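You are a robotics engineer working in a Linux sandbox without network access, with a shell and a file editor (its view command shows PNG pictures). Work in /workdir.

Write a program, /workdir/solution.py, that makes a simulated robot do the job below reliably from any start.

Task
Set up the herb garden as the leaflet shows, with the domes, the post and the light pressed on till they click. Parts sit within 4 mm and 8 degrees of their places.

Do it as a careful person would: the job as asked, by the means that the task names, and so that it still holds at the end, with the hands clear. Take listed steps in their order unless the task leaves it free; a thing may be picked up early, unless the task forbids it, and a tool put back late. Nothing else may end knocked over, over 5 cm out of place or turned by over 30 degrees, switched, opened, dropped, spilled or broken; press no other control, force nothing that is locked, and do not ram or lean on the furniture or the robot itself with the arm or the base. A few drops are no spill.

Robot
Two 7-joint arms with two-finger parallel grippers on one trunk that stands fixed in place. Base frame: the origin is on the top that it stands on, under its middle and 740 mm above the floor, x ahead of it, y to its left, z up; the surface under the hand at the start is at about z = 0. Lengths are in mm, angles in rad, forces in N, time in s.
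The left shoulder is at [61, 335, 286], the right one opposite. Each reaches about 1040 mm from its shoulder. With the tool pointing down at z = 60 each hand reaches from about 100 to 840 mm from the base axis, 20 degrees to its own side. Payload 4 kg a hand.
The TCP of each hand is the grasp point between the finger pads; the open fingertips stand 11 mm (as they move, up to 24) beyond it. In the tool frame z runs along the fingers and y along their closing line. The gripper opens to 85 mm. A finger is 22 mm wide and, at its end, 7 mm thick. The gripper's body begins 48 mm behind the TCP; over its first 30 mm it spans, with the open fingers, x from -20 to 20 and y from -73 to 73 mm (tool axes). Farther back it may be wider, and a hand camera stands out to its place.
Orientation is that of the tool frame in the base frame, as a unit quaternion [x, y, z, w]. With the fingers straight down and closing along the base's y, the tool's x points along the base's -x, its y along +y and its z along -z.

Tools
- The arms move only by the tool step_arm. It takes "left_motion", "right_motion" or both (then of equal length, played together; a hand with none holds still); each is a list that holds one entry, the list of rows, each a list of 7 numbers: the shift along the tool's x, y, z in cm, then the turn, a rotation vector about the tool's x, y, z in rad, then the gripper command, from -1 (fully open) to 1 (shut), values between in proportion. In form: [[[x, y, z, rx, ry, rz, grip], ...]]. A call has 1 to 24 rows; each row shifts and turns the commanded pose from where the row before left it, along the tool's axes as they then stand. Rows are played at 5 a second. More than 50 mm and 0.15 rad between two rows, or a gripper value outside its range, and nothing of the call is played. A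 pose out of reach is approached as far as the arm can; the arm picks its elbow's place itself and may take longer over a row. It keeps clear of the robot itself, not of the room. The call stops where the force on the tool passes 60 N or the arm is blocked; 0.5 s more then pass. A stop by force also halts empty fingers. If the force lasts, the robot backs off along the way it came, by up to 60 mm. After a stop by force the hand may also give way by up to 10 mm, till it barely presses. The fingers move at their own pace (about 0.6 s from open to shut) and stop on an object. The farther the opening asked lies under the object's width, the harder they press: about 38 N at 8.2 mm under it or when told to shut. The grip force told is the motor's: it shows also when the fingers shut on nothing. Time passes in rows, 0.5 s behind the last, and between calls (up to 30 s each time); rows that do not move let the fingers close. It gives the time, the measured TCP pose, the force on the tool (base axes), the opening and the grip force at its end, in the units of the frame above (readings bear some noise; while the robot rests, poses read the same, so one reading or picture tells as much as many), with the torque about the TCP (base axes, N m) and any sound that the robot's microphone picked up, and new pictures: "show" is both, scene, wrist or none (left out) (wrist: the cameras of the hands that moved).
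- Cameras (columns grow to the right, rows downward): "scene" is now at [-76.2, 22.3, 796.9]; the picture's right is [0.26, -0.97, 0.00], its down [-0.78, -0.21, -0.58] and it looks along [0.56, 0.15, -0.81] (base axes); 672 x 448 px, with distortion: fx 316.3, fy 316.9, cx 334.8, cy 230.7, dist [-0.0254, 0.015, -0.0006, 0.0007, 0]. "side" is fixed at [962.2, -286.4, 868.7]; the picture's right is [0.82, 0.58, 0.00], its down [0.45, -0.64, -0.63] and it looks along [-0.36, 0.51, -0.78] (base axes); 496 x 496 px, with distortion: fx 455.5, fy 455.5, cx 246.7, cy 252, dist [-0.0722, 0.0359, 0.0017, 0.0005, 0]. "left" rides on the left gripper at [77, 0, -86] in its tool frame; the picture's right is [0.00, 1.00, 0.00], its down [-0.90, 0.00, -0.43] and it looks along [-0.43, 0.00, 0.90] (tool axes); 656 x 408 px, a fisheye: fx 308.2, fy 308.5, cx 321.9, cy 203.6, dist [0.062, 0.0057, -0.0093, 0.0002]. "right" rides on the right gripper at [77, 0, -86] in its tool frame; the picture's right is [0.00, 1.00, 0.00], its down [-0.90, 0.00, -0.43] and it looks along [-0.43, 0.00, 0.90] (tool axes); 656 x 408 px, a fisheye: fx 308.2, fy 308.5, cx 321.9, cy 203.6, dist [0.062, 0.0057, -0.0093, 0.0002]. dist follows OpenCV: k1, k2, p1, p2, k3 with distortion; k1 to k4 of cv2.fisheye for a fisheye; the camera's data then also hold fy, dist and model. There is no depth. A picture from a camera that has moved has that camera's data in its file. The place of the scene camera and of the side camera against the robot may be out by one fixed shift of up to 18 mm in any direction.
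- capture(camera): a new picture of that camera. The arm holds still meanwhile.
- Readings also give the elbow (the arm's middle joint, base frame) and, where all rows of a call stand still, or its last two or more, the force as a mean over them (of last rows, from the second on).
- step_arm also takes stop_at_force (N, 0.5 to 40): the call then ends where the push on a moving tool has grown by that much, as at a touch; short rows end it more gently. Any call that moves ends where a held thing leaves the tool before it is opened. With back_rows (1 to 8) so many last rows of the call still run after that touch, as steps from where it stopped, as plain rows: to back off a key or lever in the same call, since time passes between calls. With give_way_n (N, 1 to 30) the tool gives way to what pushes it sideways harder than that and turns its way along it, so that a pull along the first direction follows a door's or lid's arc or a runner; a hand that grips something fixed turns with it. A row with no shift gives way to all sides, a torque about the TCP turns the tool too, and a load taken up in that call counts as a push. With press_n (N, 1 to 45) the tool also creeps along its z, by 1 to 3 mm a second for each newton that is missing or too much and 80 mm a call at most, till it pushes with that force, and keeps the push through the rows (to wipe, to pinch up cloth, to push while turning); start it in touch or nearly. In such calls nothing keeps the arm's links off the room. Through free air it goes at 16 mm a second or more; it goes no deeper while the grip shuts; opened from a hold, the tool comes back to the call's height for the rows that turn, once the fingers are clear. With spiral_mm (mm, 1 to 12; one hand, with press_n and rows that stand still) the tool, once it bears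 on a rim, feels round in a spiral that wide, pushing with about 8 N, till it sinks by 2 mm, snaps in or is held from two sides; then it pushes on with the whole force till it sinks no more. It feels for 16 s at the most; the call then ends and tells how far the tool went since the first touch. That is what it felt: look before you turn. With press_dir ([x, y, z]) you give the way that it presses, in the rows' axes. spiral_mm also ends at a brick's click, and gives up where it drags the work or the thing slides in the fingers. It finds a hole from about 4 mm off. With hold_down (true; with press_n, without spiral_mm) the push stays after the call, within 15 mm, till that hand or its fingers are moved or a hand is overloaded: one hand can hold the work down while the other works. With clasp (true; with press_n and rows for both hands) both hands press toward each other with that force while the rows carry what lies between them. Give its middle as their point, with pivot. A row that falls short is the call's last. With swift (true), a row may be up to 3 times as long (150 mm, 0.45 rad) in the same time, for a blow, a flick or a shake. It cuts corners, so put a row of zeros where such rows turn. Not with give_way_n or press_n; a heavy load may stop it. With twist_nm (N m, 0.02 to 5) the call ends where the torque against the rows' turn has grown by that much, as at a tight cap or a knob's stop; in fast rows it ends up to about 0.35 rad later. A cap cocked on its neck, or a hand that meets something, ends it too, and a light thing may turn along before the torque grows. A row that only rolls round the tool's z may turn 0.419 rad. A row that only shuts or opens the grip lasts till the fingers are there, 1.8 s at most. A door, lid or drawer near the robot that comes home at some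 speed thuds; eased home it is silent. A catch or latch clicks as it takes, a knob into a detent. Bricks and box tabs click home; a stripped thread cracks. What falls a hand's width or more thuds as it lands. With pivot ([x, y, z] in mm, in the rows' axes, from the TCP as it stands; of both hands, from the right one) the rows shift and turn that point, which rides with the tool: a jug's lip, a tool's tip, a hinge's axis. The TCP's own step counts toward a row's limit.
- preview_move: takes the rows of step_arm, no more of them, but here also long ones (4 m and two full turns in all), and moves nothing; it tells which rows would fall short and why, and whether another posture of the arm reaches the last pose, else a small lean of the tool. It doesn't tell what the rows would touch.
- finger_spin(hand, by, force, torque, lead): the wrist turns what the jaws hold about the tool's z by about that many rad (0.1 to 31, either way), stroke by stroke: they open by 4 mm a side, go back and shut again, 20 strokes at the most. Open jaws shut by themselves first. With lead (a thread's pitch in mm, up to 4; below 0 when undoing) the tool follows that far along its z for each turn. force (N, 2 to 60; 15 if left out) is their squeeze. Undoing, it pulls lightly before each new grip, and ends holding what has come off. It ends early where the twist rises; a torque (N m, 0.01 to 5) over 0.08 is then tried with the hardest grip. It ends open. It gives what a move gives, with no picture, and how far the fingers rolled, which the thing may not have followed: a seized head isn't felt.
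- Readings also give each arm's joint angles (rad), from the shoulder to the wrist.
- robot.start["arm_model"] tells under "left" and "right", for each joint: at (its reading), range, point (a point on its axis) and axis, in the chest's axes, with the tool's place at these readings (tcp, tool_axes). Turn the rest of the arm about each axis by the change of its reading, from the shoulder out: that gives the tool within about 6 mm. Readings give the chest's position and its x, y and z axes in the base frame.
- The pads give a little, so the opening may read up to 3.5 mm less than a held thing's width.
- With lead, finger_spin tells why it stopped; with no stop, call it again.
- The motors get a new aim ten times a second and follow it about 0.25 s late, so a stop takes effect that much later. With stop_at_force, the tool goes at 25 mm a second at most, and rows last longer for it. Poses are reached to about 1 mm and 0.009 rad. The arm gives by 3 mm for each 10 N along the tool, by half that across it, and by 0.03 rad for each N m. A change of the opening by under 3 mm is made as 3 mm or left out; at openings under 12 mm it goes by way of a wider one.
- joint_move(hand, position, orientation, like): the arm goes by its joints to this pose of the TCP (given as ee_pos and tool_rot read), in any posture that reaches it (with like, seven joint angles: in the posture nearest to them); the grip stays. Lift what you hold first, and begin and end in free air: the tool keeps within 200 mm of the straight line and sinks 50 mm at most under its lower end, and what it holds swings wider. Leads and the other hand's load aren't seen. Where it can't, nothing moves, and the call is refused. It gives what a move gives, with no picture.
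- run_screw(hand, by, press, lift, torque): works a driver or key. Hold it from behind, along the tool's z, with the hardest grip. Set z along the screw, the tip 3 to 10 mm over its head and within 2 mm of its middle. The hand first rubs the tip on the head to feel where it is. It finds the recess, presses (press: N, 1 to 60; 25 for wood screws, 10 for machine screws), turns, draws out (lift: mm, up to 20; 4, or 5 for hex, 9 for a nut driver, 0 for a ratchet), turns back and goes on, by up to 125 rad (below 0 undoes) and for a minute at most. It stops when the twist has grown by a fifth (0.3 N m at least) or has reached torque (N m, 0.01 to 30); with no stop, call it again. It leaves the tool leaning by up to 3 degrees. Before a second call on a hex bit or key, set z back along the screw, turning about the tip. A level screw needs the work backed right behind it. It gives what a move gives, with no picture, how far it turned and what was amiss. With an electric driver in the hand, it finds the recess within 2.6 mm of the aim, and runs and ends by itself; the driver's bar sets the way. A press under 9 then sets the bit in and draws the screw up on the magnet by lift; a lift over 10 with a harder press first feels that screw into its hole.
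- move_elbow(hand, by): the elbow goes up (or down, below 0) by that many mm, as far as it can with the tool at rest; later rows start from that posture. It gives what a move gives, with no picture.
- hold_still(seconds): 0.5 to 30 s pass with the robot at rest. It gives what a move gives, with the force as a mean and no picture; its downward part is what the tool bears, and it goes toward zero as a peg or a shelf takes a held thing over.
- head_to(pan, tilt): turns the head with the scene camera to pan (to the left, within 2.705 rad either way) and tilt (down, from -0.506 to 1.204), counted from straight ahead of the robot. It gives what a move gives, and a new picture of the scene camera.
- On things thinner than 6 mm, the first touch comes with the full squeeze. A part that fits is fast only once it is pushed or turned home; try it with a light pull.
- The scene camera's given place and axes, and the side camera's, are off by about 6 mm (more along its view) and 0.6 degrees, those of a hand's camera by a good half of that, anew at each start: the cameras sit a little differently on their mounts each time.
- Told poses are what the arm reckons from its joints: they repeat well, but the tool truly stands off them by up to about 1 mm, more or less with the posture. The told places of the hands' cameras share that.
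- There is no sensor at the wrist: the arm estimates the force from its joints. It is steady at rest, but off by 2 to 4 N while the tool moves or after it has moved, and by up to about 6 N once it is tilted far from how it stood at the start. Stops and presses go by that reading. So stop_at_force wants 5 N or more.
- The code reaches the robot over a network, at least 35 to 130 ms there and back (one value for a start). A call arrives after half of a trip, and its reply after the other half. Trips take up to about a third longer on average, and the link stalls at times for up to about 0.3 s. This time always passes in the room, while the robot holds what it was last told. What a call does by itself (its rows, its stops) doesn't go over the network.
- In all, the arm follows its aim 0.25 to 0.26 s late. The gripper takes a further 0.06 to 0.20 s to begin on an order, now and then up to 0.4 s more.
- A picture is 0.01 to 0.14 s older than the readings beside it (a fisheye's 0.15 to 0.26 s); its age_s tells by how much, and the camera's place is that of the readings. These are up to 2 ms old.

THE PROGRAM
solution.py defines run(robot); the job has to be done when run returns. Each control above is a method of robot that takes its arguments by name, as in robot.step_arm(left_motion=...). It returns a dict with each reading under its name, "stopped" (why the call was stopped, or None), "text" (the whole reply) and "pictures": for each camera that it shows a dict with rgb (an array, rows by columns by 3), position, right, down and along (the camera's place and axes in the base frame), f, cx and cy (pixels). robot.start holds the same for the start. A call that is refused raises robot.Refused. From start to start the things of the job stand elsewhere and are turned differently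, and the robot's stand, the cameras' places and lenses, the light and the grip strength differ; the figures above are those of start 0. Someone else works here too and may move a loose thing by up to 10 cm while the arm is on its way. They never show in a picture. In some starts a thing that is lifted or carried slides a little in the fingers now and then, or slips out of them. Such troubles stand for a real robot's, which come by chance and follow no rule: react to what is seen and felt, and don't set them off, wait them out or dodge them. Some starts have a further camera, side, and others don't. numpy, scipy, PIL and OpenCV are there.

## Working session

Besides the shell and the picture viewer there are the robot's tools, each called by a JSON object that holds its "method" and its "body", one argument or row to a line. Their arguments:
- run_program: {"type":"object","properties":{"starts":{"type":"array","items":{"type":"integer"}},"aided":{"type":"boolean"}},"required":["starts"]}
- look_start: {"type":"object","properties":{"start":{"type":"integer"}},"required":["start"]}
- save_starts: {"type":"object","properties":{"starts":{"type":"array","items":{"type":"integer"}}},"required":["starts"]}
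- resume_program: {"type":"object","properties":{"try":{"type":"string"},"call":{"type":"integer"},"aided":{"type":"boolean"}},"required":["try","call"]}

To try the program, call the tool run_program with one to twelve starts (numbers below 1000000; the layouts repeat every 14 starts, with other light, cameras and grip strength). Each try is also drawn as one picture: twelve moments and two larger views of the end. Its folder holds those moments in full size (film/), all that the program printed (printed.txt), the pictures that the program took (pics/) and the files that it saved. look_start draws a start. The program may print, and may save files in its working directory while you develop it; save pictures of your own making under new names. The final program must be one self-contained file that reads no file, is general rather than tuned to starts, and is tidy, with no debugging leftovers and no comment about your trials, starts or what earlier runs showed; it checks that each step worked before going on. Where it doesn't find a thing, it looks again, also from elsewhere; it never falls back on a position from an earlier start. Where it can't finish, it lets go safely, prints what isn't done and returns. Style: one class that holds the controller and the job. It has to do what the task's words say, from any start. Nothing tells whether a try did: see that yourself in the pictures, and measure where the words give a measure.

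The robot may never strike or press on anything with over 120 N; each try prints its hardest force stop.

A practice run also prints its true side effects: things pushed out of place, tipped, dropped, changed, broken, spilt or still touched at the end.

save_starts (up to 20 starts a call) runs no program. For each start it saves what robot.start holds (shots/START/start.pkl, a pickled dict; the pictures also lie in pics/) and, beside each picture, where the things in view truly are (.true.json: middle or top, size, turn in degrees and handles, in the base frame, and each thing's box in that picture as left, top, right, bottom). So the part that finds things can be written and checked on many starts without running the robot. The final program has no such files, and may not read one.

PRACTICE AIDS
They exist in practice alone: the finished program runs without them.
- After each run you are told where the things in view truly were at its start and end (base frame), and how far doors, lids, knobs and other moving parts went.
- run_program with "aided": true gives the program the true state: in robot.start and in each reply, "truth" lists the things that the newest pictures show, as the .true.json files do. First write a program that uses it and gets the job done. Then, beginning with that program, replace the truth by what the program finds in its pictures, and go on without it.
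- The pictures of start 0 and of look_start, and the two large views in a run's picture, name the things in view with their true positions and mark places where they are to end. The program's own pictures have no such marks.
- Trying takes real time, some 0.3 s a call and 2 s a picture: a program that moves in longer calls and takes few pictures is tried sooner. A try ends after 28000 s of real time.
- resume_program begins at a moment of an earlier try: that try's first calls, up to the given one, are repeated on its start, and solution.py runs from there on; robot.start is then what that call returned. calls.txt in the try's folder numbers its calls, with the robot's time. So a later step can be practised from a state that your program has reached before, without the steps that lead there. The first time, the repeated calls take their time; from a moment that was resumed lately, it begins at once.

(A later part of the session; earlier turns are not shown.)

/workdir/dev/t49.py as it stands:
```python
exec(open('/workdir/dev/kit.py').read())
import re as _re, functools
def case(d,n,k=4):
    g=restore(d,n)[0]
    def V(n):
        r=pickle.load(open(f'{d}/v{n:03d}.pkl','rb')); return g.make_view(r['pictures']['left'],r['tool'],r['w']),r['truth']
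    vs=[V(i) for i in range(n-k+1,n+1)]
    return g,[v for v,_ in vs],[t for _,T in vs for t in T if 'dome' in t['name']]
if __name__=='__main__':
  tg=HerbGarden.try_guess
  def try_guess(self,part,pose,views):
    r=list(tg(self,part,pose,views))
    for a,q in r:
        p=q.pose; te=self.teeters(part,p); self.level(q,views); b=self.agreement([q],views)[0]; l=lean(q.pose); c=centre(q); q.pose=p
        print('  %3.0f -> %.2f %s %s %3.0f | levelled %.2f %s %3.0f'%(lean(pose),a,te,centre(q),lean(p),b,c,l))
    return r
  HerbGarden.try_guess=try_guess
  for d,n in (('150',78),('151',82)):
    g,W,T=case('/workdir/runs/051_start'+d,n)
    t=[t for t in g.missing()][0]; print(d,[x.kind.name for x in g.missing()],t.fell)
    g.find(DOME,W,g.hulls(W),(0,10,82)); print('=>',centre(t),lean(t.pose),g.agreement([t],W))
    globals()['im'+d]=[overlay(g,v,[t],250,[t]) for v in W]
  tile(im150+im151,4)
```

```bash
cd /workdir && cat dev/src/f_job.py
```

```text
    # ------------------------------------------------------------ handling

    def rise(self):
        """Lifts the hand clear of the table, after backing it out along its fingers as far as that takes."""
        start, points, ways = self.tool(), self.moving_points(), []
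        for back in (30, 70, 120) if self.held is None and start[2, 3] < 150 else (0, 30, 70, 120):
            out = start @ shift(z=-back)
            top = shift(z=max(145 - apply(out, points)[:, 2].min(), 30)) @ out
            room = self.gaps(between(out, top, [0.35, 0.7, 1]), points, self.obstacles(), 4.0).min()
            ways.append((room - back / 30, out, top))
        _, out, top = max(ways, key=lambda way: way[0])
        self.line(out, 10.0)
        self.line(top, 15.0)

    def holding(self):
        return self.width() > max(self.grip.shut + 0.8, 2.0) and abs(self.width() - self.grip.width) < 9

    def expect_holding(self):
        if not self.holding():
            raise Setback("the " + self.held.kind.name + " slipped out")

    def sight(self, thing):
        """Looks at a thing that the hand is about to take."""
        view, before = self.look(), thing.pose
        self.check(view, thing)
        spin = 0.01 if thing.kind.round and lean(before) < 5 else 4
        if self.follow([thing], [view], (4, 4, 0.3, 0.3, 0.3, spin)) is False:
            self.lose(thing)
            raise Setback("moved: " + thing.kind.name)
        if np.linalg.norm(apply(thing.pose - before, [thing.kind.middle])) > 5:
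            raise Setback("the " + thing.kind.name + " has shifted")
        if thing.kind is POST:
            self.check_key(thing, view)

    def check_key(self, post, view):
        """Makes sure how the post is turned about its length, which shows only from near."""
        pose, options = post.pose, []
        for twin in self.twins(POST, pose):
            post.pose = pose @ twin
            self.fit([post], [view], [FLAT if lean(pose) < 5 else (2, 2, 1.5, 1, 1, 1)], (5, 3, 2, 2))
            options.append((self.agreement([post], [view])[0], post.pose))
        agreement, best = max(options, key=lambda option: option[0])
        post.pose = pose
        if agreement > options[0][0] + self.key_margin and apart(pose, best)[1] > 12:
            post.pose = best
            self.key_margin *= 1.6
            raise Setback("the post is turned otherwise")

    def fetch(self, thing, grip):
        """Picks a thing up, looking at it twice on the way in."""
        self.grip = grip
        self.travel(thing.pose @ grip.tool @ shift(z=-APPROACH), grip.wide)
        self.sight(thing)
        self.settle(thing.pose @ grip.tool @ shift(z=-22), tolerance=2.0)
        self.sight(thing)
        goal = thing.pose @ grip.tool
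        try:
            self.settle(goal)
            self.set_jaws(grip.shut)
            if not self.holding():
                raise Setback("the fingers missed the " + thing.kind.name)
        except Setback:
            self.set_jaws(grip.wide)
            self.lose(thing, fell=True)
            raise
        self.held, self.taken_at, self.misses, self.tries_left = thing, goal, 0, 5
        holds = between(grip.hold, grip.tool, [0, 0.5, 1] if apart(grip.hold, grip.tool)[1] > 1 else [0])
        self.as_gripped = shift(*(inverse(self.tool()) @ goal)[:3, 3] * [1, 0, 1]) @ inverse(holds)
        thing.in_hand = self.as_gripped[0]
        self.expect_free(self.line(shift(z=LIFT) @ goal, 12.0))
        self.inspect()

    def inspect(self, least=0.35):
        """Looks at the held thing and past it; returns the garden's offset in that view."""
        view = self.look()
        self.expect_holding()
        if self.fit_in_hand(view) < 0.33:
            self.tries_left = 0
            raise Setback("the " + self.held.kind.name + " isn't held as it should be")
        return self.check(view, least=least)

    def let_go(self):
        thing, grip = self.held, self.grip
        thing.pose = self.tool() @ thing.in_hand
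        self.set_jaws(min(grip.width + 12, grip.wide))
        self.held = None
        self.line(self.tool() @ shift(z=-APPROACH), 12.0)

    def lower(self):
        """Lowers what the hand holds, if anything, till it rests on something, and lets go."""
        thing = self.held
        if thing:
            self.line(shift(z=-self.tool()[2, 3]) @ self.tool(), 5.0, stop_at_force=5)
            self.let_go()
            self.lose(thing, fell=True)

    def put_back(self):
        """Returns what the hand holds, if anything, to where it was taken."""
        if self.held:
            self.travel(shift(z=LIFT) @ self.taken_at)
            self.lower()

    def set_down(self, spot):
        """Stands the held thing on a spot."""
        thing = self.held
        self.travel(shift(z=LIFT) @ spot @ inverse(thing.in_hand))
        self.inspect()
        self.settle(shift(z=8) @ spot @ inverse(thing.in_hand), tolerance=2.0)
        if thing.kind is POST:
            self.inspect()
            self.settle(shift(z=8) @ spot @ inverse(thing.in_hand), tolerance=2.0)
        self.line(shift(z=-11) @ self.tool(), 3.0, stop_at_force=5)
        self.line(shift(z=0.4) @ self.tool())
        self.let_go()
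        thing.set_downs += 1
        thing.pose = shift(*(thing.pose - spot)[:2, 3]) @ spot
        if lean(spot) > 10 or self.misses:
            self.lose(thing, fell=self.misses > 0)
        elif not self.follow([thing], [self.look()], (3, 3, 0.3, 0.3, 0.3, 3)):
            self.lose(thing, fell=True)
            raise Setback("the " + thing.kind.name + " didn't stay")

    def nudge(self, thing):
        """Slides a thing that can't be taken where it lies into the open."""
        start, end, on_top = self.plan_nudge(thing)
        self.travel(start @ shift(z=-APPROACH), 0.0)
        self.sight(thing)
        try:
            self.settle(start, tolerance=2.0)
            if on_top:
                self.line(shift(z=-20) @ start, 3.0, stop_at_force=5)
                self.line(shift(*(end - start)[:3, 3]) @ self.tool(), 7.0, **self.pressing(7))
            else:
                self.line(end, 5.0, stop_at_force=6)
                self.line(between(self.tool(), start, [0.15])[0])
            self.rise()
        finally:
            self.lose(thing, fell=True)

    def make_room(self, thing):
        """Gets a thing within the hand's reach: takes a neighbour away, or else pushes the thing."""
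        self.crowded = thing
        clearing = self.plan_clearing(thing)
        if clearing:
            return self.fetch(*clearing)
        try:
            self.nudge(thing)
        except Setback:
            self.lose(thing, fell=True)
            raise

    def pressing(self, force):
        return {"press_n": force, "press_dir": (-self.tool()[2, :3]).tolist()}

    def press(self, force, rows, **options):
        """Pushes straight down."""
        self.play([self.tool()] * rows, **self.pressing(force), **options)

    def push_home(self, thing, height, entered):
        """Presses the held thing down, feeling for the way in till its height is under `entered`."""
        part = thing.kind
        if height() > 3 and not thing.clicked:
            self.press(10, 8)
        if entered < height() < (part.entry - 3 if part is POST else np.inf) and not thing.clicked:
            self.press(12, 2, spiral_mm=4)
        # Pushed any harder, a dome would only slide in the fingers.
        for force in (part.push,) if part is DOME else (part.push, part.push + 10):
            if part.button and height() < entered and not thing.clicked:
                self.press(force, 6)
        self.press(3, 4)

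    def insert(self, seat, index):
        """Puts the held thing into its seat, presses it home and lets go."""
        thing, part = self.held, self.held.kind
        pose = self.seat_poses(seat)[index]
        self.travel(shift(z=part.lead) @ pose @ inverse(thing.in_hand))
        offset = self.inspect(0.55)
        goal = offset @ pose @ inverse(thing.in_hand)
        thing.clicked = False
        tip = apply(thing.in_hand, [part.foot])[0]
        drop = float(self.release_height(Record(hold=inverse(thing.in_hand), width=self.grip.width), pose,
                                         pose[2, 3] + part.ledge))
        entered = drop + part.inside

        def height():
            return (apply(self.tool(), [tip]) - apply(goal, [tip]))[0, 2]

        # The post's foot is too far from the hand to slide on the rim, so it is set down anew a little aside.
        for aside in (0, 2, -2, 4, -4) if part is POST else (0,):
            self.settle(shift(*aside * pose[:2, 0], part.entry + 6) @ goal, tip)
            self.line(shift(z=(drop or -3) - height()) @ self.tool(), 4.0, stop_at_force=7)
            if part.push:
                self.push_home(thing, height, entered)
            if thing.clicked or not self.holding():
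                break
        if not thing.clicked:
            self.expect_holding()
            if height() > entered:
                self.line(shift(z=part.lead) @ goal, 10.0)
                self.misses += 1
                self.garden_measured = False
                raise Setback("the " + part.name + " doesn't go in")
            self.check(self.look(), least=0.55)
        self.let_go()
        thing.pose = pose
        self.confirm(thing)

    def confirm(self, thing):
        """Makes sure that a part that has just been let go is in its seat."""
        view = self.look()
        offset = self.check(view, thing)
        thing.pose = offset @ thing.pose
        there = self.follow([thing], [view], IN_SEAT, 0.45 if thing.clicked else 0.6)
        thing.pose = inverse(offset) @ thing.pose
        if not (there and self.take_seat(thing)):
            self.lose(thing, fell=True)

    def press_from_above(self, thing):
        """Presses a part that is in its seat with the shut fingers till it clicks."""
        top = apply(thing.pose, [thing.kind.button])[0]
        heading, tilt = (grid.ravel() for grid in np.meshgrid(np.arange(0, 360, 15), [0, 10, 20]))
        tools = pointing(*top, heading, tilt) @ shift(z=-fingertip(0.0) - 1)
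        cost = self.rate(thing, tools, [Record(width=0.0, wide=0.0)] * len(tools), LIFT) + tilt
        if not np.isfinite(cost).any():
            raise Setback("the " + thing.kind.name + " can't be pressed")
        self.travel(shift(z=LIFT) @ tools[cost.argmin()], 0.0)
        tool = self.check(self.look()) @ tools[cost.argmin()]
        self.settle(shift(z=thing.kind.entry) @ tool)
        self.line(shift(z=-4) @ tool, 3.0, stop_at_force=6)
        self.press(10, 6)
        if self.tool()[2, 3] < tool[2, 3] + thing.kind.inside and not thing.clicked:
            self.press(thing.kind.push + 10, 8)
        silent = not thing.clicked
        self.press(3, 4)
        if silent and self.tool()[2, 3] < tool[2, 3] - 0.3:  # it was home already
            thing.clicked = True
        self.line(shift(z=LIFT) @ self.tool(), 12.0)
        self.garden_measured = False
        if not thing.clicked:
            self.unseat(thing)
            raise Setback("the " + thing.kind.name + " doesn't click")

    # ------------------------------------------------------------ the job

    def list_seats(self):
        """The places of the parts in the leaflet's order, each given on the part that carries it."""
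        def seat(part, carrier, *offset):
            return Record(kind=part, carrier=carrier, offset=shift(*offset), thing=None)

        tank = Record(thing=self.tank)
        deck, post = seat(DECK, tank, 0, 0, 72), seat(POST, tank, 0, SOCKET_Y, 50)
        baskets = [seat(BASKET, deck, x, 0, -29) for x in HOLES]
        return ([deck] + baskets + [seat(PLUG, basket, 0, 0, 3) for basket in baskets]
                + [seat(DOME, basket, 0, 0, 43) for basket in baskets] + [post, seat(LIGHT, post, 0, -SOCKET_Y, 182)])

    def seat_poses(self, seat):
        """All the poses that a part may have in a seat."""
        carrier = seat.carrier.thing.pose if seat.carrier.thing else self.seat_poses(seat.carrier)[0]
        turns = AROUND if seat.kind.round else (0, 180) if seat.kind is DECK else (0,)
        return carrier @ seat.offset @ turn("z", np.array(turns))

    def free_seats(self, part):
        return [seat for seat in self.seats if seat.kind is part and seat.thing is None]

    def free_poses(self, part):
        return np.concatenate([self.seat_poses(seat) for seat in self.free_seats(part)])

    def due(self):
        """The kind of part that comes next in the leaflet."""
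        return next((seat.kind for seat in self.seats if seat.thing is None), None)

    def take_seat(self, thing):
        """Counts a thing as fitted if it is in a free seat; one that has yet to click may stand a little high."""
        for seat in self.seats:
            if seat.kind is thing.kind and seat.thing is None and seat.carrier.thing:
                poses = self.seat_poses(seat)
                pose = poses[apart(poses, thing.pose)[1].argmin()]
                error = inverse(pose) @ thing.pose
                foot = apply(error, [thing.kind.foot])[0] - thing.kind.foot
                high = thing.kind.entry if thing.kind.button else 3.5
                if np.linalg.norm(foot[:2]) < 3.5 and -3.5 < foot[2] < high and lean(error) < 7 and (
                        thing.kind.round or abs(heading_of(error)) < 6):
                    seat.thing, thing.seated, thing.pose = thing, True, pose
                    self.garden_measured &= thing.kind not in (DECK, DOME, POD, LIGHT) and self.due() is not DOME
                    return True
        return False

    def unseat(self, thing):
        """Takes a thing and what it carries off the list of those fitted, so that they are looked for again.

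        A basket with its dome clicked on counts from then on as a single thing, a pod.
        """
        seat = next(seat for seat in self.seats if seat.thing is thing)
        if thing.kind is DOME and thing.clicked:
            seat, thing = seat.carrier, seat.carrier.thing
        carried = [other for other in self.seats if other.carrier is seat and other.thing]
        if any(other.kind is DOME and other.thing.clicked for other in carried):
            seat.kind = thing.kind = POD
        for other in carried:
            if thing.kind is POD:
                self.seats.remove(other)
                self.things.remove(other.thing)
            else:
                self.unseat(other.thing)
        seat.thing, thing.seated = None, False
        self.lose(thing, fell=True)

    def choose(self, part):
        """The loose thing of a kind to take next, with its plan if there is any; the awkward ones go first."""
        loose, plans = [thing for thing in self.of_kind(part) if not thing.seated], []
        for thing in sorted(loose, key=lambda thing: -lean(thing.pose)):
            plan = self.plan_or_none(thing)
            if plan and plan.spot is None:
                return thing, plan
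            if plan:
                plans.append((thing, plan))
        return plans[0] if plans else (loose[self.chance.integers(len(loose))], None)

    def take_next(self):
        """Picks up the next part. The light is moved into reach early, while the arm can still pass low."""
        early = self.due() is BASKET and self.light_tries > 0
        thing, plan = self.choose(LIGHT if early else self.due())
        self.light_tries -= early
        if early and plan and plan.spot is None:
            self.light_tries = 0
        elif plan is None:
            self.make_room(thing)
        else:
            if thing.kind is LIGHT and plan.spot is None:
                self.measure_post()
            self.fetch(thing, plan.grip)

    def deliver(self):
        """Takes the held thing to a free seat, or else to a spot where it can be gripped anew."""
        self.tries_left -= 1
        if self.tries_left < 0:
            return self.put_back() if self.tries_left > -4 else self.lower()
        thing = self.held
        measured = Record(**{**vars(self.grip), "hold": inverse(thing.in_hand)})
        free, poses = self.free_seats(thing.kind), self.free_poses(thing.kind)
        if self.grip.fits and thing.kind is self.due() and self.misses < 2:
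            as_planned = max(apart(measured.hold, self.grip.hold)) < 3.5
            for grip in [measured, self.grip] if as_planned else [measured]:
                cost, which = self.fitting_costs(thing, [grip], poses)
                if np.isfinite(cost[0]):
                    number, index = divmod(which[0], len(poses) // len(free))
                    return self.insert(free[number], index)
        try:
            spot = self.plan_spot(thing, poses, [(0.0, measured)]).spot
        except Setback:
            self.tries_left = 0
            raise
        self.set_down(spot)

    def advance(self):
        """Does the next piece of the job; returns False once there is none."""
        if self.table is None:
            self.park_right_hand()
            self.survey()
        if self.missing():
            self.search()
        for thing in self.things:
            if not thing.seated and thing is not self.held:
                self.take_seat(thing)
        unpressed = [thing for thing in self.garden()[1:] if thing.kind.button and not thing.clicked]
        if not self.garden_measured:
            self.review()
        elif self.held:
            self.deliver()
        elif unpressed:
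            self.press_from_above(unpressed[0])
        elif self.due():
            self.take_next()
        else:
            return False
        return True

    def review(self):
        """Measures the garden and how its open baskets sit, and makes sure that no part has left its seat."""
        views = self.measure_garden()
        if len(self.garden()) == 2:
            self.fit(self.garden(), views, [FLAT, FLAT], (2.5, 2))
        self.garden_measured = True
        for seat in self.seats:
            agreement, shown = self.agreement([seat.thing], views) if seat.thing else (1, 0)
            if shown > 30 and agreement < 0.35:
                self.unseat(seat.thing)
                self.garden_measured = False
                raise Setback("the " + seat.kind.name + " has left its seat")
        for seat in self.free_seats(DOME) if self.due() is DOME else ():
            basket = seat.carrier.thing
            basket.pose = self.seat_poses(seat.carrier)[0]
            self.fit([basket], views, [PLAY], (3, 2, 1.5))

    def measure_post(self):
        """Finds where the top of the fitted post is, which the light will hide."""
        post = self.of_kind(POST)[0]
        views = self.look_from(self.vantages(apply(post.pose, [POST.button])[0] - [0, 0, 25], 3, 110.0))
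        if not self.follow([thing for thing in self.garden() if thing is not post], views, STEADY):
            self.lose(self.tank)
            raise Setback("the tank has been moved")
        post.pose = self.seat_poses(self.seats[-2])[0]
        self.fit([post], views, [(0.5, 0.5, 0.5, 0.7, 0.7, 1.5)], (4, 2.5, 1.5, 1.5), [post.pose @ shift(z=15)])

    def recover(self):
        """Gets the hand clear after a setback, and gives up for lost what is no longer in it."""
        if self.aim is not None:
            self.failed_aims.append(self.aim)
        self.wait(1.0)
        if self.held and not self.holding():
            self.held.pose = self.tool() @ self.held.in_hand
            self.lose(self.held, fell=True)
            self.held = None
            self.set_jaws(self.grip.wide)
        self.rise()

    def attempt(self, step):
        """Runs a step and returns what it returns; after a setback, gets clear and returns True."""
        try:
            return step()
        except Stuck as stuck:
            print("Stopping:", stuck)
            return False
        except (Setback, self.robot.Refused, ValueError) as setback:
            print("Setback:", setback)
            return step == self.recover or self.attempt(self.recover) is not False

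    def run(self):
        fewest, tries = len(self.seats), 0
        while tries < 30 and self.attempt(self.advance):
            free = sum(seat.thing is None for seat in self.seats)
            fewest, tries = (free, 0) if free < fewest else (fewest, tries + 1)
        for step in (self.put_back, self.put_back, self.lower, lambda: self.travel(PARKED)):
            self.attempt(step)
        undone = [seat.kind.name for seat in self.seats
                  if seat.thing is None or seat.kind.button and not seat.thing.clicked]
        print("Not done: " + ", ".join(undone) if undone else "The herb garden is set up.")


def run(robot):
    HerbGarden(robot).run()
```

```bash
cd /workdir && ls runs/057_start140 | head -20; tail -30 runs/057_start140/calls.txt | cut -c1-260; sed -n 1,40p runs/057_start140/log.txt | cut -c1-220; grep -n "APPROACH =\|TRUNK =\|LIFT =" -A2 dev/src/b_shapes.py; cat dev/dbg.py | head -120
```

```text
calls.txt
film
film.png
log.txt
pics
plan004.pkl
plan012.pkl
plan018.pkl
plan021.pkl
plan024.pkl
plan027.pkl
plan030.pkl
plan033.pkl
plan036.pkl
plan039.pkl
plan042.pkl
printed.txt
solution.py
start.pkl
v000.pkl
862 1564.1 s capture
863 1569.2 s step_arm
864 1571.6 s step_arm
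865 1572.7 s hold_still
866 1572.8 s capture
867 1576.2 s step_arm
868 1577.3 s hold_still
869 1577.4 s capture
870 1583.1 s step_arm
871 1586.9 s step_arm
872 1587.7 s step_arm
873 1589.3 s hold_still
874 1590.1 s step_arm
875 1591.3 s step_arm
876 1596.9 s step_arm
877 1597.7 s step_arm
878 1598.8 s hold_still
879 1598.9 s capture
880 1603.9 s step_arm
881 1606.3 s step_arm
882 1607.4 s hold_still
883 1607.5 s capture
884 1610.9 s step_arm
885 1612.0 s hold_still
886 1612.1 s capture
887 1617.8 s step_arm
888 1621.6 s step_arm
889 1622.4 s step_arm
890 1627.4 s step_arm
891 1630.0 s step_arm
1107.7 resumed /workdir/runs/055_start140 151
1140.2   follow v3 False agree 0.28->0.28/379 moved [0. 0. 0.] 0.0 light at [564.  227.1 242.4] tilt 0.0 yaw -86.3 | err [-267.    49.1  221.4] true tilt 180 yaw -132
1140.2   follow v3 False agree 0.22->0.22/303 moved [0. 0. 0.] 0.0 light at [658.6 212.9 297.7] tilt 0.3 yaw -90.0 | err [-172.4   34.9  276.7] true tilt 180 yaw -132
1140.2 find_missing 4 views up to v3 True ['light at [829.5 177.9  20.1] tilt 178.8 yaw -132.0 | err [-1.5 -0.1 -0.9] true tilt 180 yaw -132']
1140.2 choose 3.9s cost 77.9 spot
1140.2 FETCH light at [829.5 177.9  20.1] tilt 178.8 yaw -132.0 | err [-1.5 -0.1 -0.9] true tilt 180 yaw -132 grip at [-0.  64.5 -4.5] lean 51 head -42 w 30.0
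1177.5   follow v4 True agree 0.87->0.89/135 moved [ 0.1 -0.6 -0.2] 0.3 light at [829.5 177.3  20.1] tilt 179.1 yaw -132.0 | err [-1.5 -0.7 -0.9] true tilt 180 yaw -132
1180.7   follow v5 True agree 0.89->0.90/139 moved [-0.1 -0.  -0.2] 0.2 light at [829.4 177.3  20. ] tilt 179.3 yaw -132.0 | err [-1.6 -0.7 -1. ] true tilt 180 yaw -132
1186.6   in hand v6 agree 0.88/130 w 37.6 [ 1.1  0.  -0.1] [ 0.2 -1.  -0.5] light at [829.  178.1  65. ] tilt 179.1 yaw -131.3 | err [-1.   0.1 -0. ] true tilt 179 yaw -131
1186.6 SETDOWN [220.4 192.   36.5] -87
1201.6   in hand v7 agree 0.76/130 w 37.6 [-0.8  0.  -0.4] [-0.1 -1.5  0. ] light at [207.6 191.8 113.8] tilt 88.4 yaw -87.0 | err [-1.4 -0.2 -0.2] true tilt 90 yaw -87
1204.7      {'stop_at_force': 5} [224.1 191.8 105.8] F [ 1.7  0.3 -0.3] w 38.0 stopped in row 3 (left hand): the force on the tool changed by as much as was asked; the c 
1230.6   follow v11 False agree 0.13->0.13/70 moved [0. 0. 0.] 0.0 light at [564.  227.1 242.4] tilt 0.0 yaw -86.3 | err [349.   35.1 175.4] true tilt 90 yaw -88
1230.6   follow v11 True agree 0.29->0.65/297 moved [3.1 0.8 0.4] 1.1 light at [212.7 192.3  67.8] tilt 88.9 yaw -87.4 | err [-2.3  0.3  0.8] true tilt 90 yaw -88
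1230.6 find_missing 4 views up to v11 True ['light at [212.7 192.3  67.8] tilt 88.9 yaw -87.4 | err [-2.3  0.3  0.8] true tilt 90 yaw -88']
1230.6 choose 4.1s cost 32.2 spot
1230.6 FETCH light at [212.7 192.3  67.8] tilt 88.9 yaw -87.4 | err [-2.3  0.3  0.8] true tilt 90 yaw -88 grip at [-0.  46.  26.7] lean 89 head 5 w 30.0
Setback: the arm fell short of its pose
1245.4 choose 4.0s cost 35.6 spot
1245.4 FETCH light at [212.7 192.3  67.8] tilt 88.9 yaw -87.4 | err [-2.3  0.3  0.8] true tilt 90 yaw -88 grip at [-0.  46.  26.7] lean 89 head 5 w 30.0
Setback: the arm fell short of its pose
1255.2 choose 3.6s cost 37.2 spot
1255.2 FETCH light at [212.7 192.3  67.8] tilt 88.9 yaw -87.4 | err [-2.3  0.3  0.8] true tilt 90 yaw -88 grip at [ 0.  67.2 23.9] lean 36 head 170 w 30.0
1265.0   follow v12 True agree 0.76->0.79/139 moved [ 1.  -0.2 -0.2] 0.4 light at [213.5 192.2  67.6] tilt 89.2 yaw -87.6 | err [-1.5  0.2  0.6] true tilt 90 yaw -88
1268.4   follow v13 True agree 0.77->0.78/143 moved [ 0.2 -0.1 -0.2] 0.2 light at [213.6 192.1  67.4] tilt 89.4 yaw -87.5 | err [-1.4  0.1  0.4] true tilt 90 yaw -88
Setback: the fingers missed the light
1310.6   follow v17 False agree 0.15->0.15/38 moved [0. 0. 0.] 0.0 light at [564.  227.1 242.4] tilt 0.0 yaw -86.3 | err [347.   44.1 175.4] true tilt 90 yaw -88
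1310.6   follow v17 True agree 0.35->0.65/295 moved [ 3.5 -8.8  0.2] 1.2 light at [216.6 183.4  67.4] tilt 90.4 yaw -88.1 | err [-0.4  0.4  0.4] true tilt 90 yaw -88
1310.6 find_missing 4 views up to v17 True ['light at [216.6 183.4  67.4] tilt 90.4 yaw -88.1 | err [-0.4  0.4  0.4] true tilt 90 yaw -88']
1310.6 choose 0.1s cost 33.9 
1329.7   follow v20 True agree 0.81->0.81/534 moved [-0.3  0.2 -0.8] 0.0 tank at [549.1 226.6  37.3] tilt 0.0 yaw -86.3 | err [-1.9  0.6 -1.7] true tilt 0 yaw -87
1329.7 post top [606.7 229.9 248.4] -> [606.7 229.9 247.6] post at [606.6 230.  148.1] tilt 0.1 yaw -86.6 | err [-1.4  1.  -1.9] true tilt 0 yaw -86
1329.7 FETCH light at [216.6 183.4  67.4] tilt 90.4 yaw -88.1 | err [-0.4  0.4  0.4] true tilt 90 yaw -88 grip at [-0.  73.5 27.3] lean 90 head 173 w 38.0
Setback: the arm fell short of its pose
1346.7 choose 0.1s cost 41.9 
1369.7   follow v23 True agree 0.81->0.80/524 moved [ 0.1  0.2 -0.1] 0.0 tank at [549.2 226.8  37.3] tilt 0.1 yaw -86.3 | err [-1.8  0.8 -1.7] true tilt 0 yaw -87
1369.7 post top [606.7 229.9 247.6] -> [607.  229.9 247.4] post at [606.8 230.1 147.9] tilt 0.2 yaw -86.4 | err [-1.2  1.1 -2.1] true tilt 0 yaw -86
1369.7 FETCH light at [216.6 183.4  67.4] tilt 90.4 yaw -88.1 | err [-0.4  0.4  0.4] true tilt 90 yaw -88 grip at [-0.  73.5 27.3] lean 90 head 173 w 38.0
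Setback: the arm fell short of its pose
1383.4 choose 0.2s cost 49.9 
85:TRUNK = kind("trunk", [box(50, 50, 0, 340, 50, x=60, y=332), box(60, 60, 0, 900, 60, x=-25)])
86-# Room that is left free round a part for the hand to get at it.
87-ELBOW_ROOM = kind("elbow room", [box(110, 110, 0, 100, 110)])
--
178:APPROACH = 55.0
179:LIFT = 45.0
180-REGRIP_COST = 20.0
181-PARKED = pointing(470, 420, 400, -45)


import pickle, time, traceback
np.set_printoptions(precision=1, suppress=True, linewidth=220)


class Dbg(HerbGarden):
    n = 0
    truth = []
    off = np.zeros(3)

    def say(self, *a):
        print('%6.1f' % self.reply['time_s'], *a)

    def state(self):
        return dict(things=[dict(name=t.kind.name, pose=t.pose, last=t.last, in_hand=t.in_hand, seated=t.seated, clicked=t.clicked, fell=t.fell) for t in self.things],
                    held=self.things.index(self.held) if self.held else None, mount=self.mount, gain=self.gain, table=self.table, reply={k: v for k, v in self.reply.items() if k != 'pictures'},
                    seats=[self.things.index(s.thing) if s.thing else None for s in self.seats], grip=self.grip and vars(self.grip), opening=self.opening, bias=np.mean(self.biases, 0))

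    def look(self):
        self.wait(0.5)
        if self.held:
            self.held.pose = self.tool() @ self.held.in_hand
        r = self.listen(self.robot.capture(camera='left'))
        self.truth = r.get('truth', []); self.note_bias(r['pictures']['left'])
        pickle.dump(dict(pictures=r['pictures'], truth=self.truth, tool=self.tool(), w=self.width(), state=self.state()), open('v%03d.pkl' % self.n, 'wb'))
        v = self.make_view(r['pictures']['left'], self.tool(), self.width()); v.n = self.n; self.n += 1
        return v

    def listen(self, reply):
        r = super().listen(reply)
        for l in reply['text'].splitlines():
            if l.startswith('heard'): self.say('      ', l, [t.kind.name for t in self.things if t.clicked])
        return r

    def put_back(self):
        if self.held: self.say('PUT BACK')
        super().put_back()

    def cmp(self, t):
        if t.pose is None: return 'lost'
        c = apply(t.pose, [t.kind.middle])[0]
        s = '%s at %s tilt %.1f yaw %.1f' % (t.kind.name, c, lean(t.pose), heading_of(t.pose))
        m = [u for u in self.truth if u['name'].split()[-1] == t.kind.name.split()[-1]]
        if m:
            u = min(m, key=lambda u: np.linalg.norm(c - u['centre']))
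            s += ' | err %s true tilt %d yaw %d' % (c - u['centre'] - self.off, u['tilt'], u['yaw'])
        return s

    def survey(self):
        t0 = time.time(); super().survey(); self.say('survey %.0fs' % (time.time() - t0), 'mount', self.mount[:3, 3], np.degrees(rotvec(self.mount)))
        self.truth = self.robot.start.get('truth', [])
        m = [u for u in self.truth if 'tank' in u['name']]
        if m: self.off = apply(self.tank.pose, [TANK.middle])[0] - m[0]['centre']
        for t in self.things: self.say('  ', self.cmp(t))

    def find_missing(self, views):
        miss = [t for t in self.things if t.pose is None]; r = super().find_missing(views)
        self.say('find_missing', len(views), 'views up to v%d' % views[-1].n, r, [self.cmp(t) for t in miss] if len(miss) < 15 else [t.kind.name for t in miss if t.pose is None]); return r

    def follow(self, things, views, *a):
        thing = things[0]; b = thing.pose; a0 = self.agreement(things, views); r = super().follow(things, views, *a); d = apart(b, thing.pose)
        if r is False or not thing.seated or len(views) > 1 or self.target: self.say('  follow v%d' % views[-1].n, r, 'agree %.2f->%.2f/%.0f moved %s %.1f' % (a0[0], *self.agreement(things, views), (thing.pose - b)[:3, 3], d[1]), self.cmp(thing) if not thing.seated or len(views) > 1 else 'garden')
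        return r

    def fit_in_hand(self, view):
        b = self.held.in_hand; r = super().fit_in_hand(view); m = self.held.in_hand @ inverse(b)
        self.say('  in hand v%d agree %.2f/%.0f w %.1f' % (view.n, r, self.agreement([self.held], [view])[1], self.width()), m[:3, 3], np.degrees(rotvec(m)), self.cmp(self.held)); return r

    def fetch(self, thing, grip):
        T = thing.pose @ grip.tool
        self.say('FETCH', self.cmp(thing), 'grip at', grip.hold[:3, 3], 'lean %.0f head %.0f' % (180 - lean(T), heading_of(T)), 'w', grip.width); super().fetch(thing, grip)

    def set_down(self, spot):
        self.say('SETDOWN', spot[:3, 3], '%.0f' % heading_of(spot)); super().set_down(spot)

    def insert(self, seat, index):
        T = self.seat_poses(seat)[index] @ inverse(self.held.in_hand)
        self.say('INSERT', seat.kind.name, self.seats.index(seat), 'lean %.0f head %.0f' % (180 - lean(T), heading_of(T))); self.target = (seat, index)
        try: super().insert(seat, index)
        finally: self.target = None
    target = None

    def play(self, poses, hand='left', **o):
        r = super().play(poses, hand, **o)
        if 'press_n' in o or r or self.held and 'stop_at_force' in o:
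            e = ''
            if self.target and self.held:
                tip = [[0, SOCKET_Y * (self.held.kind is LIGHT), 0]]; P = self.seat_poses(self.target[0])[self.target[1]]
                e = 'off %s' % (apply(self.tool() @ self.held.in_hand, tip) - apply(P, tip))[0]
            self.say('    ', {k: v for k, v in o.items() if k != 'press_dir'}, e or self.tool()[:3, 3], 'F', self.force(), 'w', self.width(), (r or '')[:90], ' '.join(l for l in self.reply['text'].splitlines() if 'spiral' in l or 'felt' in l)[:250])
        return r

    def press_from_above(self, thing):
        self.say('PRESS', self.cmp(thing)); super().press_from_above(thing); self.say('   clicked', thing.clicked)

    def measure_post(self):
        p = self.of_kind(POST)[0]; b = apply(p.pose, [POST.button])[0]; super().measure_post(); self.say('post top', b, '->', apply(p.pose, [POST.button])[0], self.cmp(p))

    def choose(self, part):
        t0 = time.time(); pickle.dump(self.state(), open('plan%03d.pkl' % self.n, 'wb')); r = super().choose(part); self.say('choose %.1fs cost %.1f' % (time.time() - t0, r[1].cost if r[1] else -1), 'spot' if r[1] and r[1].spot is not None else ''); return r

    def nudge(self, thing):
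        self.say('NUDGE', self.cmp(thing)); super().nudge(thing)

    def make_room(self, thing):
        self.say('MAKE ROOM', self.cmp(thing)); super().make_room(thing)

    def review(self):
        super().review()
        if self.due() is DOME: self.say('play', [np.round((s.carrier.thing.pose - self.seat_poses(s.carrier)[0])[:3, 3], 1).tolist() for s in self.free_seats(DOME)])

    def measure_garden(self):
        v = super().measure_garden(); self.say('garden', ' '.join('%s %.2f/%.0f' % (t.kind.name, *self.agreement([t], v)) for t in self.garden())); return v

    fails = 0
    def recover(self):
        self.fails += 1
        if isinstance(__import__('sys').exc_info()[1], ValueError): traceback.print_exc(file=__import__('sys').stdout)
        if self.fails > MAXFAIL: raise Stuck('debug limit')
```

```bash
cd /workdir && cat dev/src/b_shapes.py
```

```text
# ---------------------------------------------------------------- the things

BOARD_TOP = 10.0
DECK_TOP = 82.0
SOCKET_Y = 73.5
HOLES = (-85.0, 0.0, 85.0)
RIB_X = 43.0


def visible_edges(solids, rims):
    """The edge points of the coloured solids and of the rims, without those that lie within another solid."""
    groups = [(rim, "", np.ones(len(rim.points), bool)) for rim in rims]
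    for body in solids:
        if body.colour:
            gaps = [distance(other, body.edges.points, 1.0) for other in solids if other is not body]
            groups.append((body.edges, body.colour, np.min(gaps + [np.ones(len(body.edges.points))], 0) > 0.3))
    merged = Record(**{name: np.vstack([np.empty((0, 3))] + [getattr(edges, name)[kept] for edges, _, kept in groups])
                       for name in ("points", "along", "first", "second")})
    merged.colour = np.array([colour for _, colour, kept in groups for _ in range(kept.sum())], str)
    merged.sharp = (merged.colour == "") | ((merged.first * merged.second).sum(1) < 0.7)
    return merged


def kind(name, solids, rims=(), lies=(), halts=(), tilts=(0,), rolls=(0,), twins=(np.eye(4),), is_round=False):
    """A kind of thing.

    It is found and set down upright, or else turned about its x axis by one of `lies`; while it is being turned over,
    also by one of `halts`. After a fall it may be turned by any of the `tilts` about x and `rolls` about y. `twins`
    are moves that hardly show.
    """
    corners = np.vstack([body.corners for body in solids])
    middle = (corners.min(0) + corners.max(0)) / 2

    def resting(about_x, about_y=(0,)):
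        ways = [turn("x", tilt) @ turn("y", roll) @ shift(*-middle) for tilt in about_x for roll in about_y]
        return [shift(z=-apply(way, corners)[:, 2].min()) @ way for way in ways]

    return Record(name=name, solids=solids, edges=visible_edges(solids, rims), corners=corners, middle=middle,
                  radius=np.linalg.norm(corners - middle, axis=1).max(), skin=skin(solids, 7.0), round=is_round,
                  rests=resting((0, *lies)), halts=resting(halts), tumbles=resting(tilts, rolls), twins=twins,
                  grips=[], button=None)


ANY_TILT = range(0, 181, 20)
TANK = kind("tank", [box(135, 58, 0, 78, 28, colour="white"), box(21.8, 16.5, 0, 78, y=SOCKET_Y, colour="white")],
            [opening_rim(outline(131.3, 54.2, 26, 78)), opening_rim(trapezium(14.7, 10.6, 9.5, 78, SOCKET_Y))],
            twins=turn("z", [0, 180]))
DECK = kind("deck", [box(134.8, 58, 5.5, 10, 28, colour="black"), box(130, 53, 0, 5.5, 24, colour="black"),
                     box(2.5, 17, 10, 23, x=RIB_X), box(2.5, 17, 10, 23, x=-RIB_X)],
            [opening_rim(circle(19.7, 10, x)) for x in HOLES], tilts=range(0, 73, 12), rolls=range(-24, 25, 12))
BASKET = kind("basket", [lathe((12.3, 0), (19.5, 39), colour="white"), lathe((24.6, 39), (24.6, 41), colour="white"),
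                         lathe((21.8, 41), (21.8, 52), colour="white")], [opening_rim(circle(18.1, 52))],
              lies=[74, 180], tilts=ANY_TILT, is_round=True)
PLUG = kind("plug", [lathe((8, 0), (14.3, 40), (14.3, 56), colour="brown")], lies=[82, 180],
            tilts=ANY_TILT, is_round=True)
DOME_PROFILE = (24, 0), (24, 11.5), (22.8, 17.3), (20.2, 23), (14.3, 29)
DOME = kind("dome", [lathe(*DOME_PROFILE, colour="blue")], lies=[113, 180, 20], tilts=ANY_TILT, is_round=True)
# A basket with its plug inside and its dome clicked on.
POD = kind("pod", BASKET.solids[:2] + [lathe((24.3, 41), *((r, z + 43) for r, z in DOME_PROFILE[1:]), colour="blue")],
           lies=[74, 90], tilts=ANY_TILT, is_round=True)
POST = kind("post", [solid(trapezium(14, 10, 9, 0), trapezium(14, 10, 9, 35), colour="black"),
                     solid(trapezium(11.3, 7.9, 6.8, 35), trapezium(11.3, 7.9, 6.8, 199), colour="white")],
            [opening_rim(trapezium(11.3, 7.9, 6.8, 35))], lies=[90], tilts=range(30, 151, 12),
            twins=turn("z", [0, 102, 180, 258]))
LIGHT = kind("light", [box(115, 26.5, 2, 20, 23, colour="white"), box(15.7, 17, 5, 20, y=43, colour="white"),
                       box(19, 14.4, 0, 22, y=SOCKET_Y, colour="white")],
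             halts=[90, 180], tilts=range(-80, 81, 20), rolls=range(-36, 37, 12))
LIGHT_OVER = shift(z=22) @ turn("y", 180)
PARTS_BOARD = kind("parts board", [box(130, 150, 0, 9.5, 12, colour="green"), box(18, 115, 9.5, 24, x=-22),
                                   box(16, 3, 9.5, 26, x=104, y=62), box(16, 3, 9.5, 26, x=104, y=-29)],
                   [opening_rim(shift(y=y)[:3, 3] + circle(11.4, 24, -22)) for y in (-90, 0, 90)],
                   twins=turn("z", [0, 90, 180, 270]))
FAR_BOARD = kind("far board", [box(140, 150, 0, 9.5, 12, colour="green")], twins=turn("z", [0, 90]))

LEAFLET = kind("leaflet", [solid(outline(210, 10, 0, 0, y=-10), outline(210, 8, 0, 8, y=-12), colour="white"),
                           solid(outline(210, 1, 0, 8, y=-5), outline(210, 1, 0, 80, y=-41), colour="white"),
                           solid(outline(210, 95, 0, 0, y=-97), outline(210, 2, 0, 268, y=-137))],
               twins=shift(np.arange(-80, 81, 40)))

SCENERY = (PARTS_BOARD, FAR_BOARD, LEAFLET)

# Room that the left hand leaves to its own arm's foot and to the head's mast.
TRUNK = kind("trunk", [box(50, 50, 0, 340, 50, x=60, y=332), box(60, 60, 0, 900, 60, x=-25)])
# Room that is left free round a part for the hand to get at it.
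ELBOW_ROOM = kind("elbow room", [box(110, 110, 0, 100, 110)])


# ---------------------------------------------------------------- gripping and fitting

def grip_family(point, headings, pitches, width, depth, squeeze, play, cost=0.0, fits=True, aside=0.0, skew=0.0,
                roll=0.0):
    """Grips that close on a point of a thing, `depth` behind the fingertips.

    The jaws come `play` wider than the thing and shut to `squeeze` under its width. With `aside`, a pitched
    finger meets the point that much nearer to its lower corner. With `skew` they come turned by that angle and
    straighten the thing as they shut. A `roll` of 90 degrees has them close along the thing's z axis. `fits` tells
    whether the grips serve to fit the thing.
    """
    def tool(heading, pitch):
        return (shift(*point) @ turn("z", heading) @ turn("x", roll) @ pointing(0, 0, 0, 0, pitch)
                @ shift(x=aside * np.sign(pitch), z=depth - fingertip(width)))

    return [Record(tool=tool(heading + skew, pitch), hold=tool(heading, pitch), width=width,
                   wide=min(width + play, 85.0), shut=max(width - squeeze, 0.0), cost=cost + min(abs(pitch), 80) / 12,
                   fits=fits)
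            for heading in headings for pitch in pitches]


def both_ways(*angles):
    return [sign * angle for angle in angles for sign in (1, -1)]


def low_grips(x, y, headings, pitches, width, floor, **options):
    """Grips on a low thing whose fingers end just over the floor, however they are pitched."""
    return [grip for pitch in pitches for grip in
            grip_family((x, y, floor + 11 * abs(np.sin(np.radians(pitch)))), headings, [pitch], width, 0.0, **options)]


AROUND = range(0, 360, 15)
DECK.grips = [grip for x in (RIB_X, -RIB_X) for grip in
              low_grips(x, 0, (90, 270), [0] + both_ways(8, 16, 24), 5.0, 12.0, squeeze=5, play=26)
              + low_grips(x, 0, (90, 270), both_ways(35, 45, 55, 65), 5.0, 12.0, squeeze=5, play=26, cost=10.0)]
UPTURNED = both_ways(*range(90, 180, 15)) + [180]
BASKET.grips = (grip_family((0, 0, 48.5), AROUND, [0, 10, -10], 43.5, 4.0, 5, 22)
                + grip_family((0, 0, 48.5), AROUND, both_ways(*range(20, 81, 10)), 49.0, 9.0, 6, 18, 1.0)
                + grip_family((0, 0, 37), AROUND, UPTURNED, 49.0, 7.0, 6, 18, fits=False))
POD.grips = (grip_family((0, 0, 48.5), AROUND, [0, 10, -10], 49.0, 4.0, 6, 18)
             + [grip for grip in BASKET.grips if grip.width == 49.0])
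PLUG.grips = (grip_family((0, 0, 49), AROUND, [0] + both_ways(*range(10, 81, 10)), 29.0, 6.5, 5, 20)
              + grip_family((0, 0, 43), AROUND, UPTURNED, 29.0, 5.0, 5, 20, fits=False)
              + grip_family((0, 0, 12), AROUND, UPTURNED[-5:], 22.0, 6.0, 6, 20, 5.0, fits=False)
              + [grip for roll in (90, -90) for grip in
                 grip_family((0, 0, 28), AROUND, [0], 56.0, 4.5, 5, 16, 10.0, fits=False, roll=roll)])
DOME.grips = (grip_family((0, 0, 2.5), AROUND, [0], 48.0, 0.0, 9, 18)
              + grip_family((0, 0, 4.0), AROUND, both_ways(10), 48.0, 0.0, 9, 18, 1.0)
              + [grip for pitch in (20, 30, 40) for grip in
                 grip_family((0, 0, 2 + 5 * np.sin(np.radians(pitch))), AROUND, both_ways(pitch), 48.0, 0.0, 9, 18,
                             pitch / 10, aside=6.0)]
              + grip_family((0, 0, 13), AROUND, both_ways(50, 60, 70), 48.0, 6.0, 9, 18, 12.0)
              + grip_family((0, 0, 10), AROUND, both_ways(75) + UPTURNED, 48.0, 7.0, 9, 18, fits=False))
POST.grips = (grip_family((0, 0, 188), (0, 180), [0] + both_ways(10, 20, 30), 14.0, 14.0, 14, 26)
              + [grip for z, depth in product((20, 55, 95, 115, 140, 185), (9.5, 5.5, 3.5))
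                 for heading, width in (((90, 28), (0, 18)) if z < 35 else ((90, 24), (0, 14)))
                 for grip in grip_family((0, 0, z), (heading, heading + 180),
                                         both_ways(70, 80, 90) if z > 90 else both_ways(90, 100, 110), width, depth,
                                         width, 24, 9.5 - depth + abs(z - 95) / 5 + 15 * (z < 90), False)])
LIGHT.grips = (low_grips(0, SOCKET_Y, (90, 270), [0] + both_ways(10, 20, 30), 38.0, 4.0, squeeze=38, play=24)
               + [grip for skew in (0, 12, -12, 24, -24) for x, y, heading, width in
                  ((0, SOCKET_Y, 90, 38.0), (0, 46, 90, 30.0), (42, 0, 0, 54.0), (-42, 0, 0, 54.0),
                   (70, 0, 0, 54.0), (-70, 0, 0, 54.0))
                  for grip in low_grips(x, y, (heading, heading + 180), (0, 25, 40, 50, 56, 61), width, 2.5,
                                        squeeze=width, play=26 + abs(skew), fits=False, skew=skew,
                                        cost=abs(skew) / 3 + np.hypot(x, y - 10) / 20)])
LIGHT.grips += [Record(**{**vars(grip), "tool": LIGHT_OVER @ grip.tool, "hold": LIGHT_OVER @ grip.hold})
                for grip in LIGHT.grips if not grip.fits and np.array_equal(grip.tool, grip.hold)]


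def goes_in(part, lead, entry, inside, ledge=0, push=0, button=None, foot=(0, 0, 0)):
    """Tells how a part goes into its seat.

    It is brought `lead` above the seat. From `entry` down a rim can catch its `foot`, and under `inside` it is surely
    in. What surrounds the seat reaches up to `ledge` on the part. A `push` in N sets it, and a part that clicks can
    also be pressed home on its `button`.
    """
    vars(part).update(lead=lead, entry=entry, inside=inside, ledge=ledge, push=push, button=button, foot=np.array(foot))


goes_in(DECK, 35, 6, 3.5, push=8)
goes_in(BASKET, 60, 39, 5, ledge=39)
goes_in(POD, 60, 39, 5, ledge=39)
goes_in(PLUG, 70, 49, 5, ledge=49)
goes_in(DOME, 40, 9, 4, ledge=-1, push=22, button=(0, 0, 28.5))
goes_in(POST, 55, 28, 16, push=30, button=(0, 0, 199))
goes_in(LIGHT, 40, 17, 12.5, push=34, button=(0, SOCKET_Y, 22), foot=(0, SOCKET_Y, 0))

APPROACH = 55.0
LIFT = 45.0
REGRIP_COST = 20.0
PARKED = pointing(470, 420, 400, -45)

# Places, headings and tilts of the tool from which the hand camera sees the whole work area from all sides.
SURVEY = [(520, 330, 200, -90, 40), (330, 170, 230, -80, 0), (300, 300, 200, -130, 15), (400, 200, 200, 0, 15),
          (500, 200, 190, 0, -25), (600, 170, 250, -50, 20), (760, 260, 200, -20, 40), (850, 150, 190, 20, 50),
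          (570, 230, 250, 60, 25), (560, 100, 200, 90, 40), (380, 100, 190, 95, 25), (340, 250, 240, 90, 0)]
UNKNOWN = kind("unknown", [box(520, 200, 0, 120, x=620, y=200),
                           solid(outline(320, 125, 0, 0, 580, -100), outline(320, 55, 0, 280, 580, -170))])
```

```bash
cd /workdir && cat dev/t51.py | head -60; cat dev/ed.py; cat dev/mk.sh; cat dev/inj_res2.py
```

```text
__name__='x'
exec(open('/workdir/dev/t49.py').read())
def truths(d,ns,word):
    for n in ns:
        r=pickle.load(open(f'{d}/v{n:03d}.pkl','rb'))
        print(n,[(u['centre'],u['tilt'],u['yaw']) for u in r['truth'] if word in u['name']], r['tool'][:3,3])
def cut(f, a, b, new):
    p='/workdir/dev/src/'+f if '/' not in f else f; s=open(p).read(); i=s.index(a); j=s.index(b,i) if b else len(s)
    open(p,'w').write(s[:i]+new+s[j:])
def sub(f, a, b):
    p='/workdir/dev/src/'+f if '/' not in f else f; s=open(p).read(); assert s.count(a)==1,(f,a,s.count(a)); open(p,'w').write(s.replace(a,b))
#!/bin/bash
cd /workdir; if [ "$1" = final ]; then cat dev/src/*.py > solution.py; else cat dev/src/*.py dev/dbg.py $@ > solution.py; fi; python -c "import solution"

import glob, os
def _restore(g, d, name):
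    st = pickle.load(open(f'{d}/{name}.pkl', 'rb')); st = st.get('state', st)
    g.mount, g.gain, g.table, g.calibrated = st['mount'], st['gain'], st['table'], True
    for t, u in zip(g.things, st['things']):
        for k in ('pose', 'last', 'in_hand', 'seated', 'clicked', 'fell'): setattr(t, k, u.get(k))
    g.held = g.things[st['held']] if st['held'] is not None else None
    for s, i in zip(g.seats, st['seats']): s.thing = g.things[i] if i is not None else None
    g.grip = Record(**st['grip']) if st['grip'] else None; g.opening = st['opening']; g.biases = [st['bias']]
_init = Dbg.__init__
def init(self, robot):
    now = robot.start['time_s']
    for f in sorted(glob.glob('/workdir/runs/05[3-9]_start*/log.txt')):
        L = open(f).read().splitlines()
        hit = [i for i, l in enumerate(L) if 'DROP at' in l and abs(float(l[:6]) + 1.4 - now) < 0.25]
        if hit:
            d = os.path.dirname(f); n = int(re.findall(r'in hand v(\d+)', '\n'.join(L[:hit[0]]))[-1])
    st = pickle.load(open(d + '/start.pkl', 'rb'))
    st['pictures'] = {'left': {'position': np.zeros(3)}}
    _init(self, Record(start=st)); self.robot = robot
    _restore(self, d, 'v%03d' % n); self.reply = robot.start; self.opening = self.grip.wide
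    self.light_tries = 6 * (self.held.kind is DECK)
    self.say('resumed', d, n); self.recover()
Dbg.__init__ = init
MAXFAIL = 12
```

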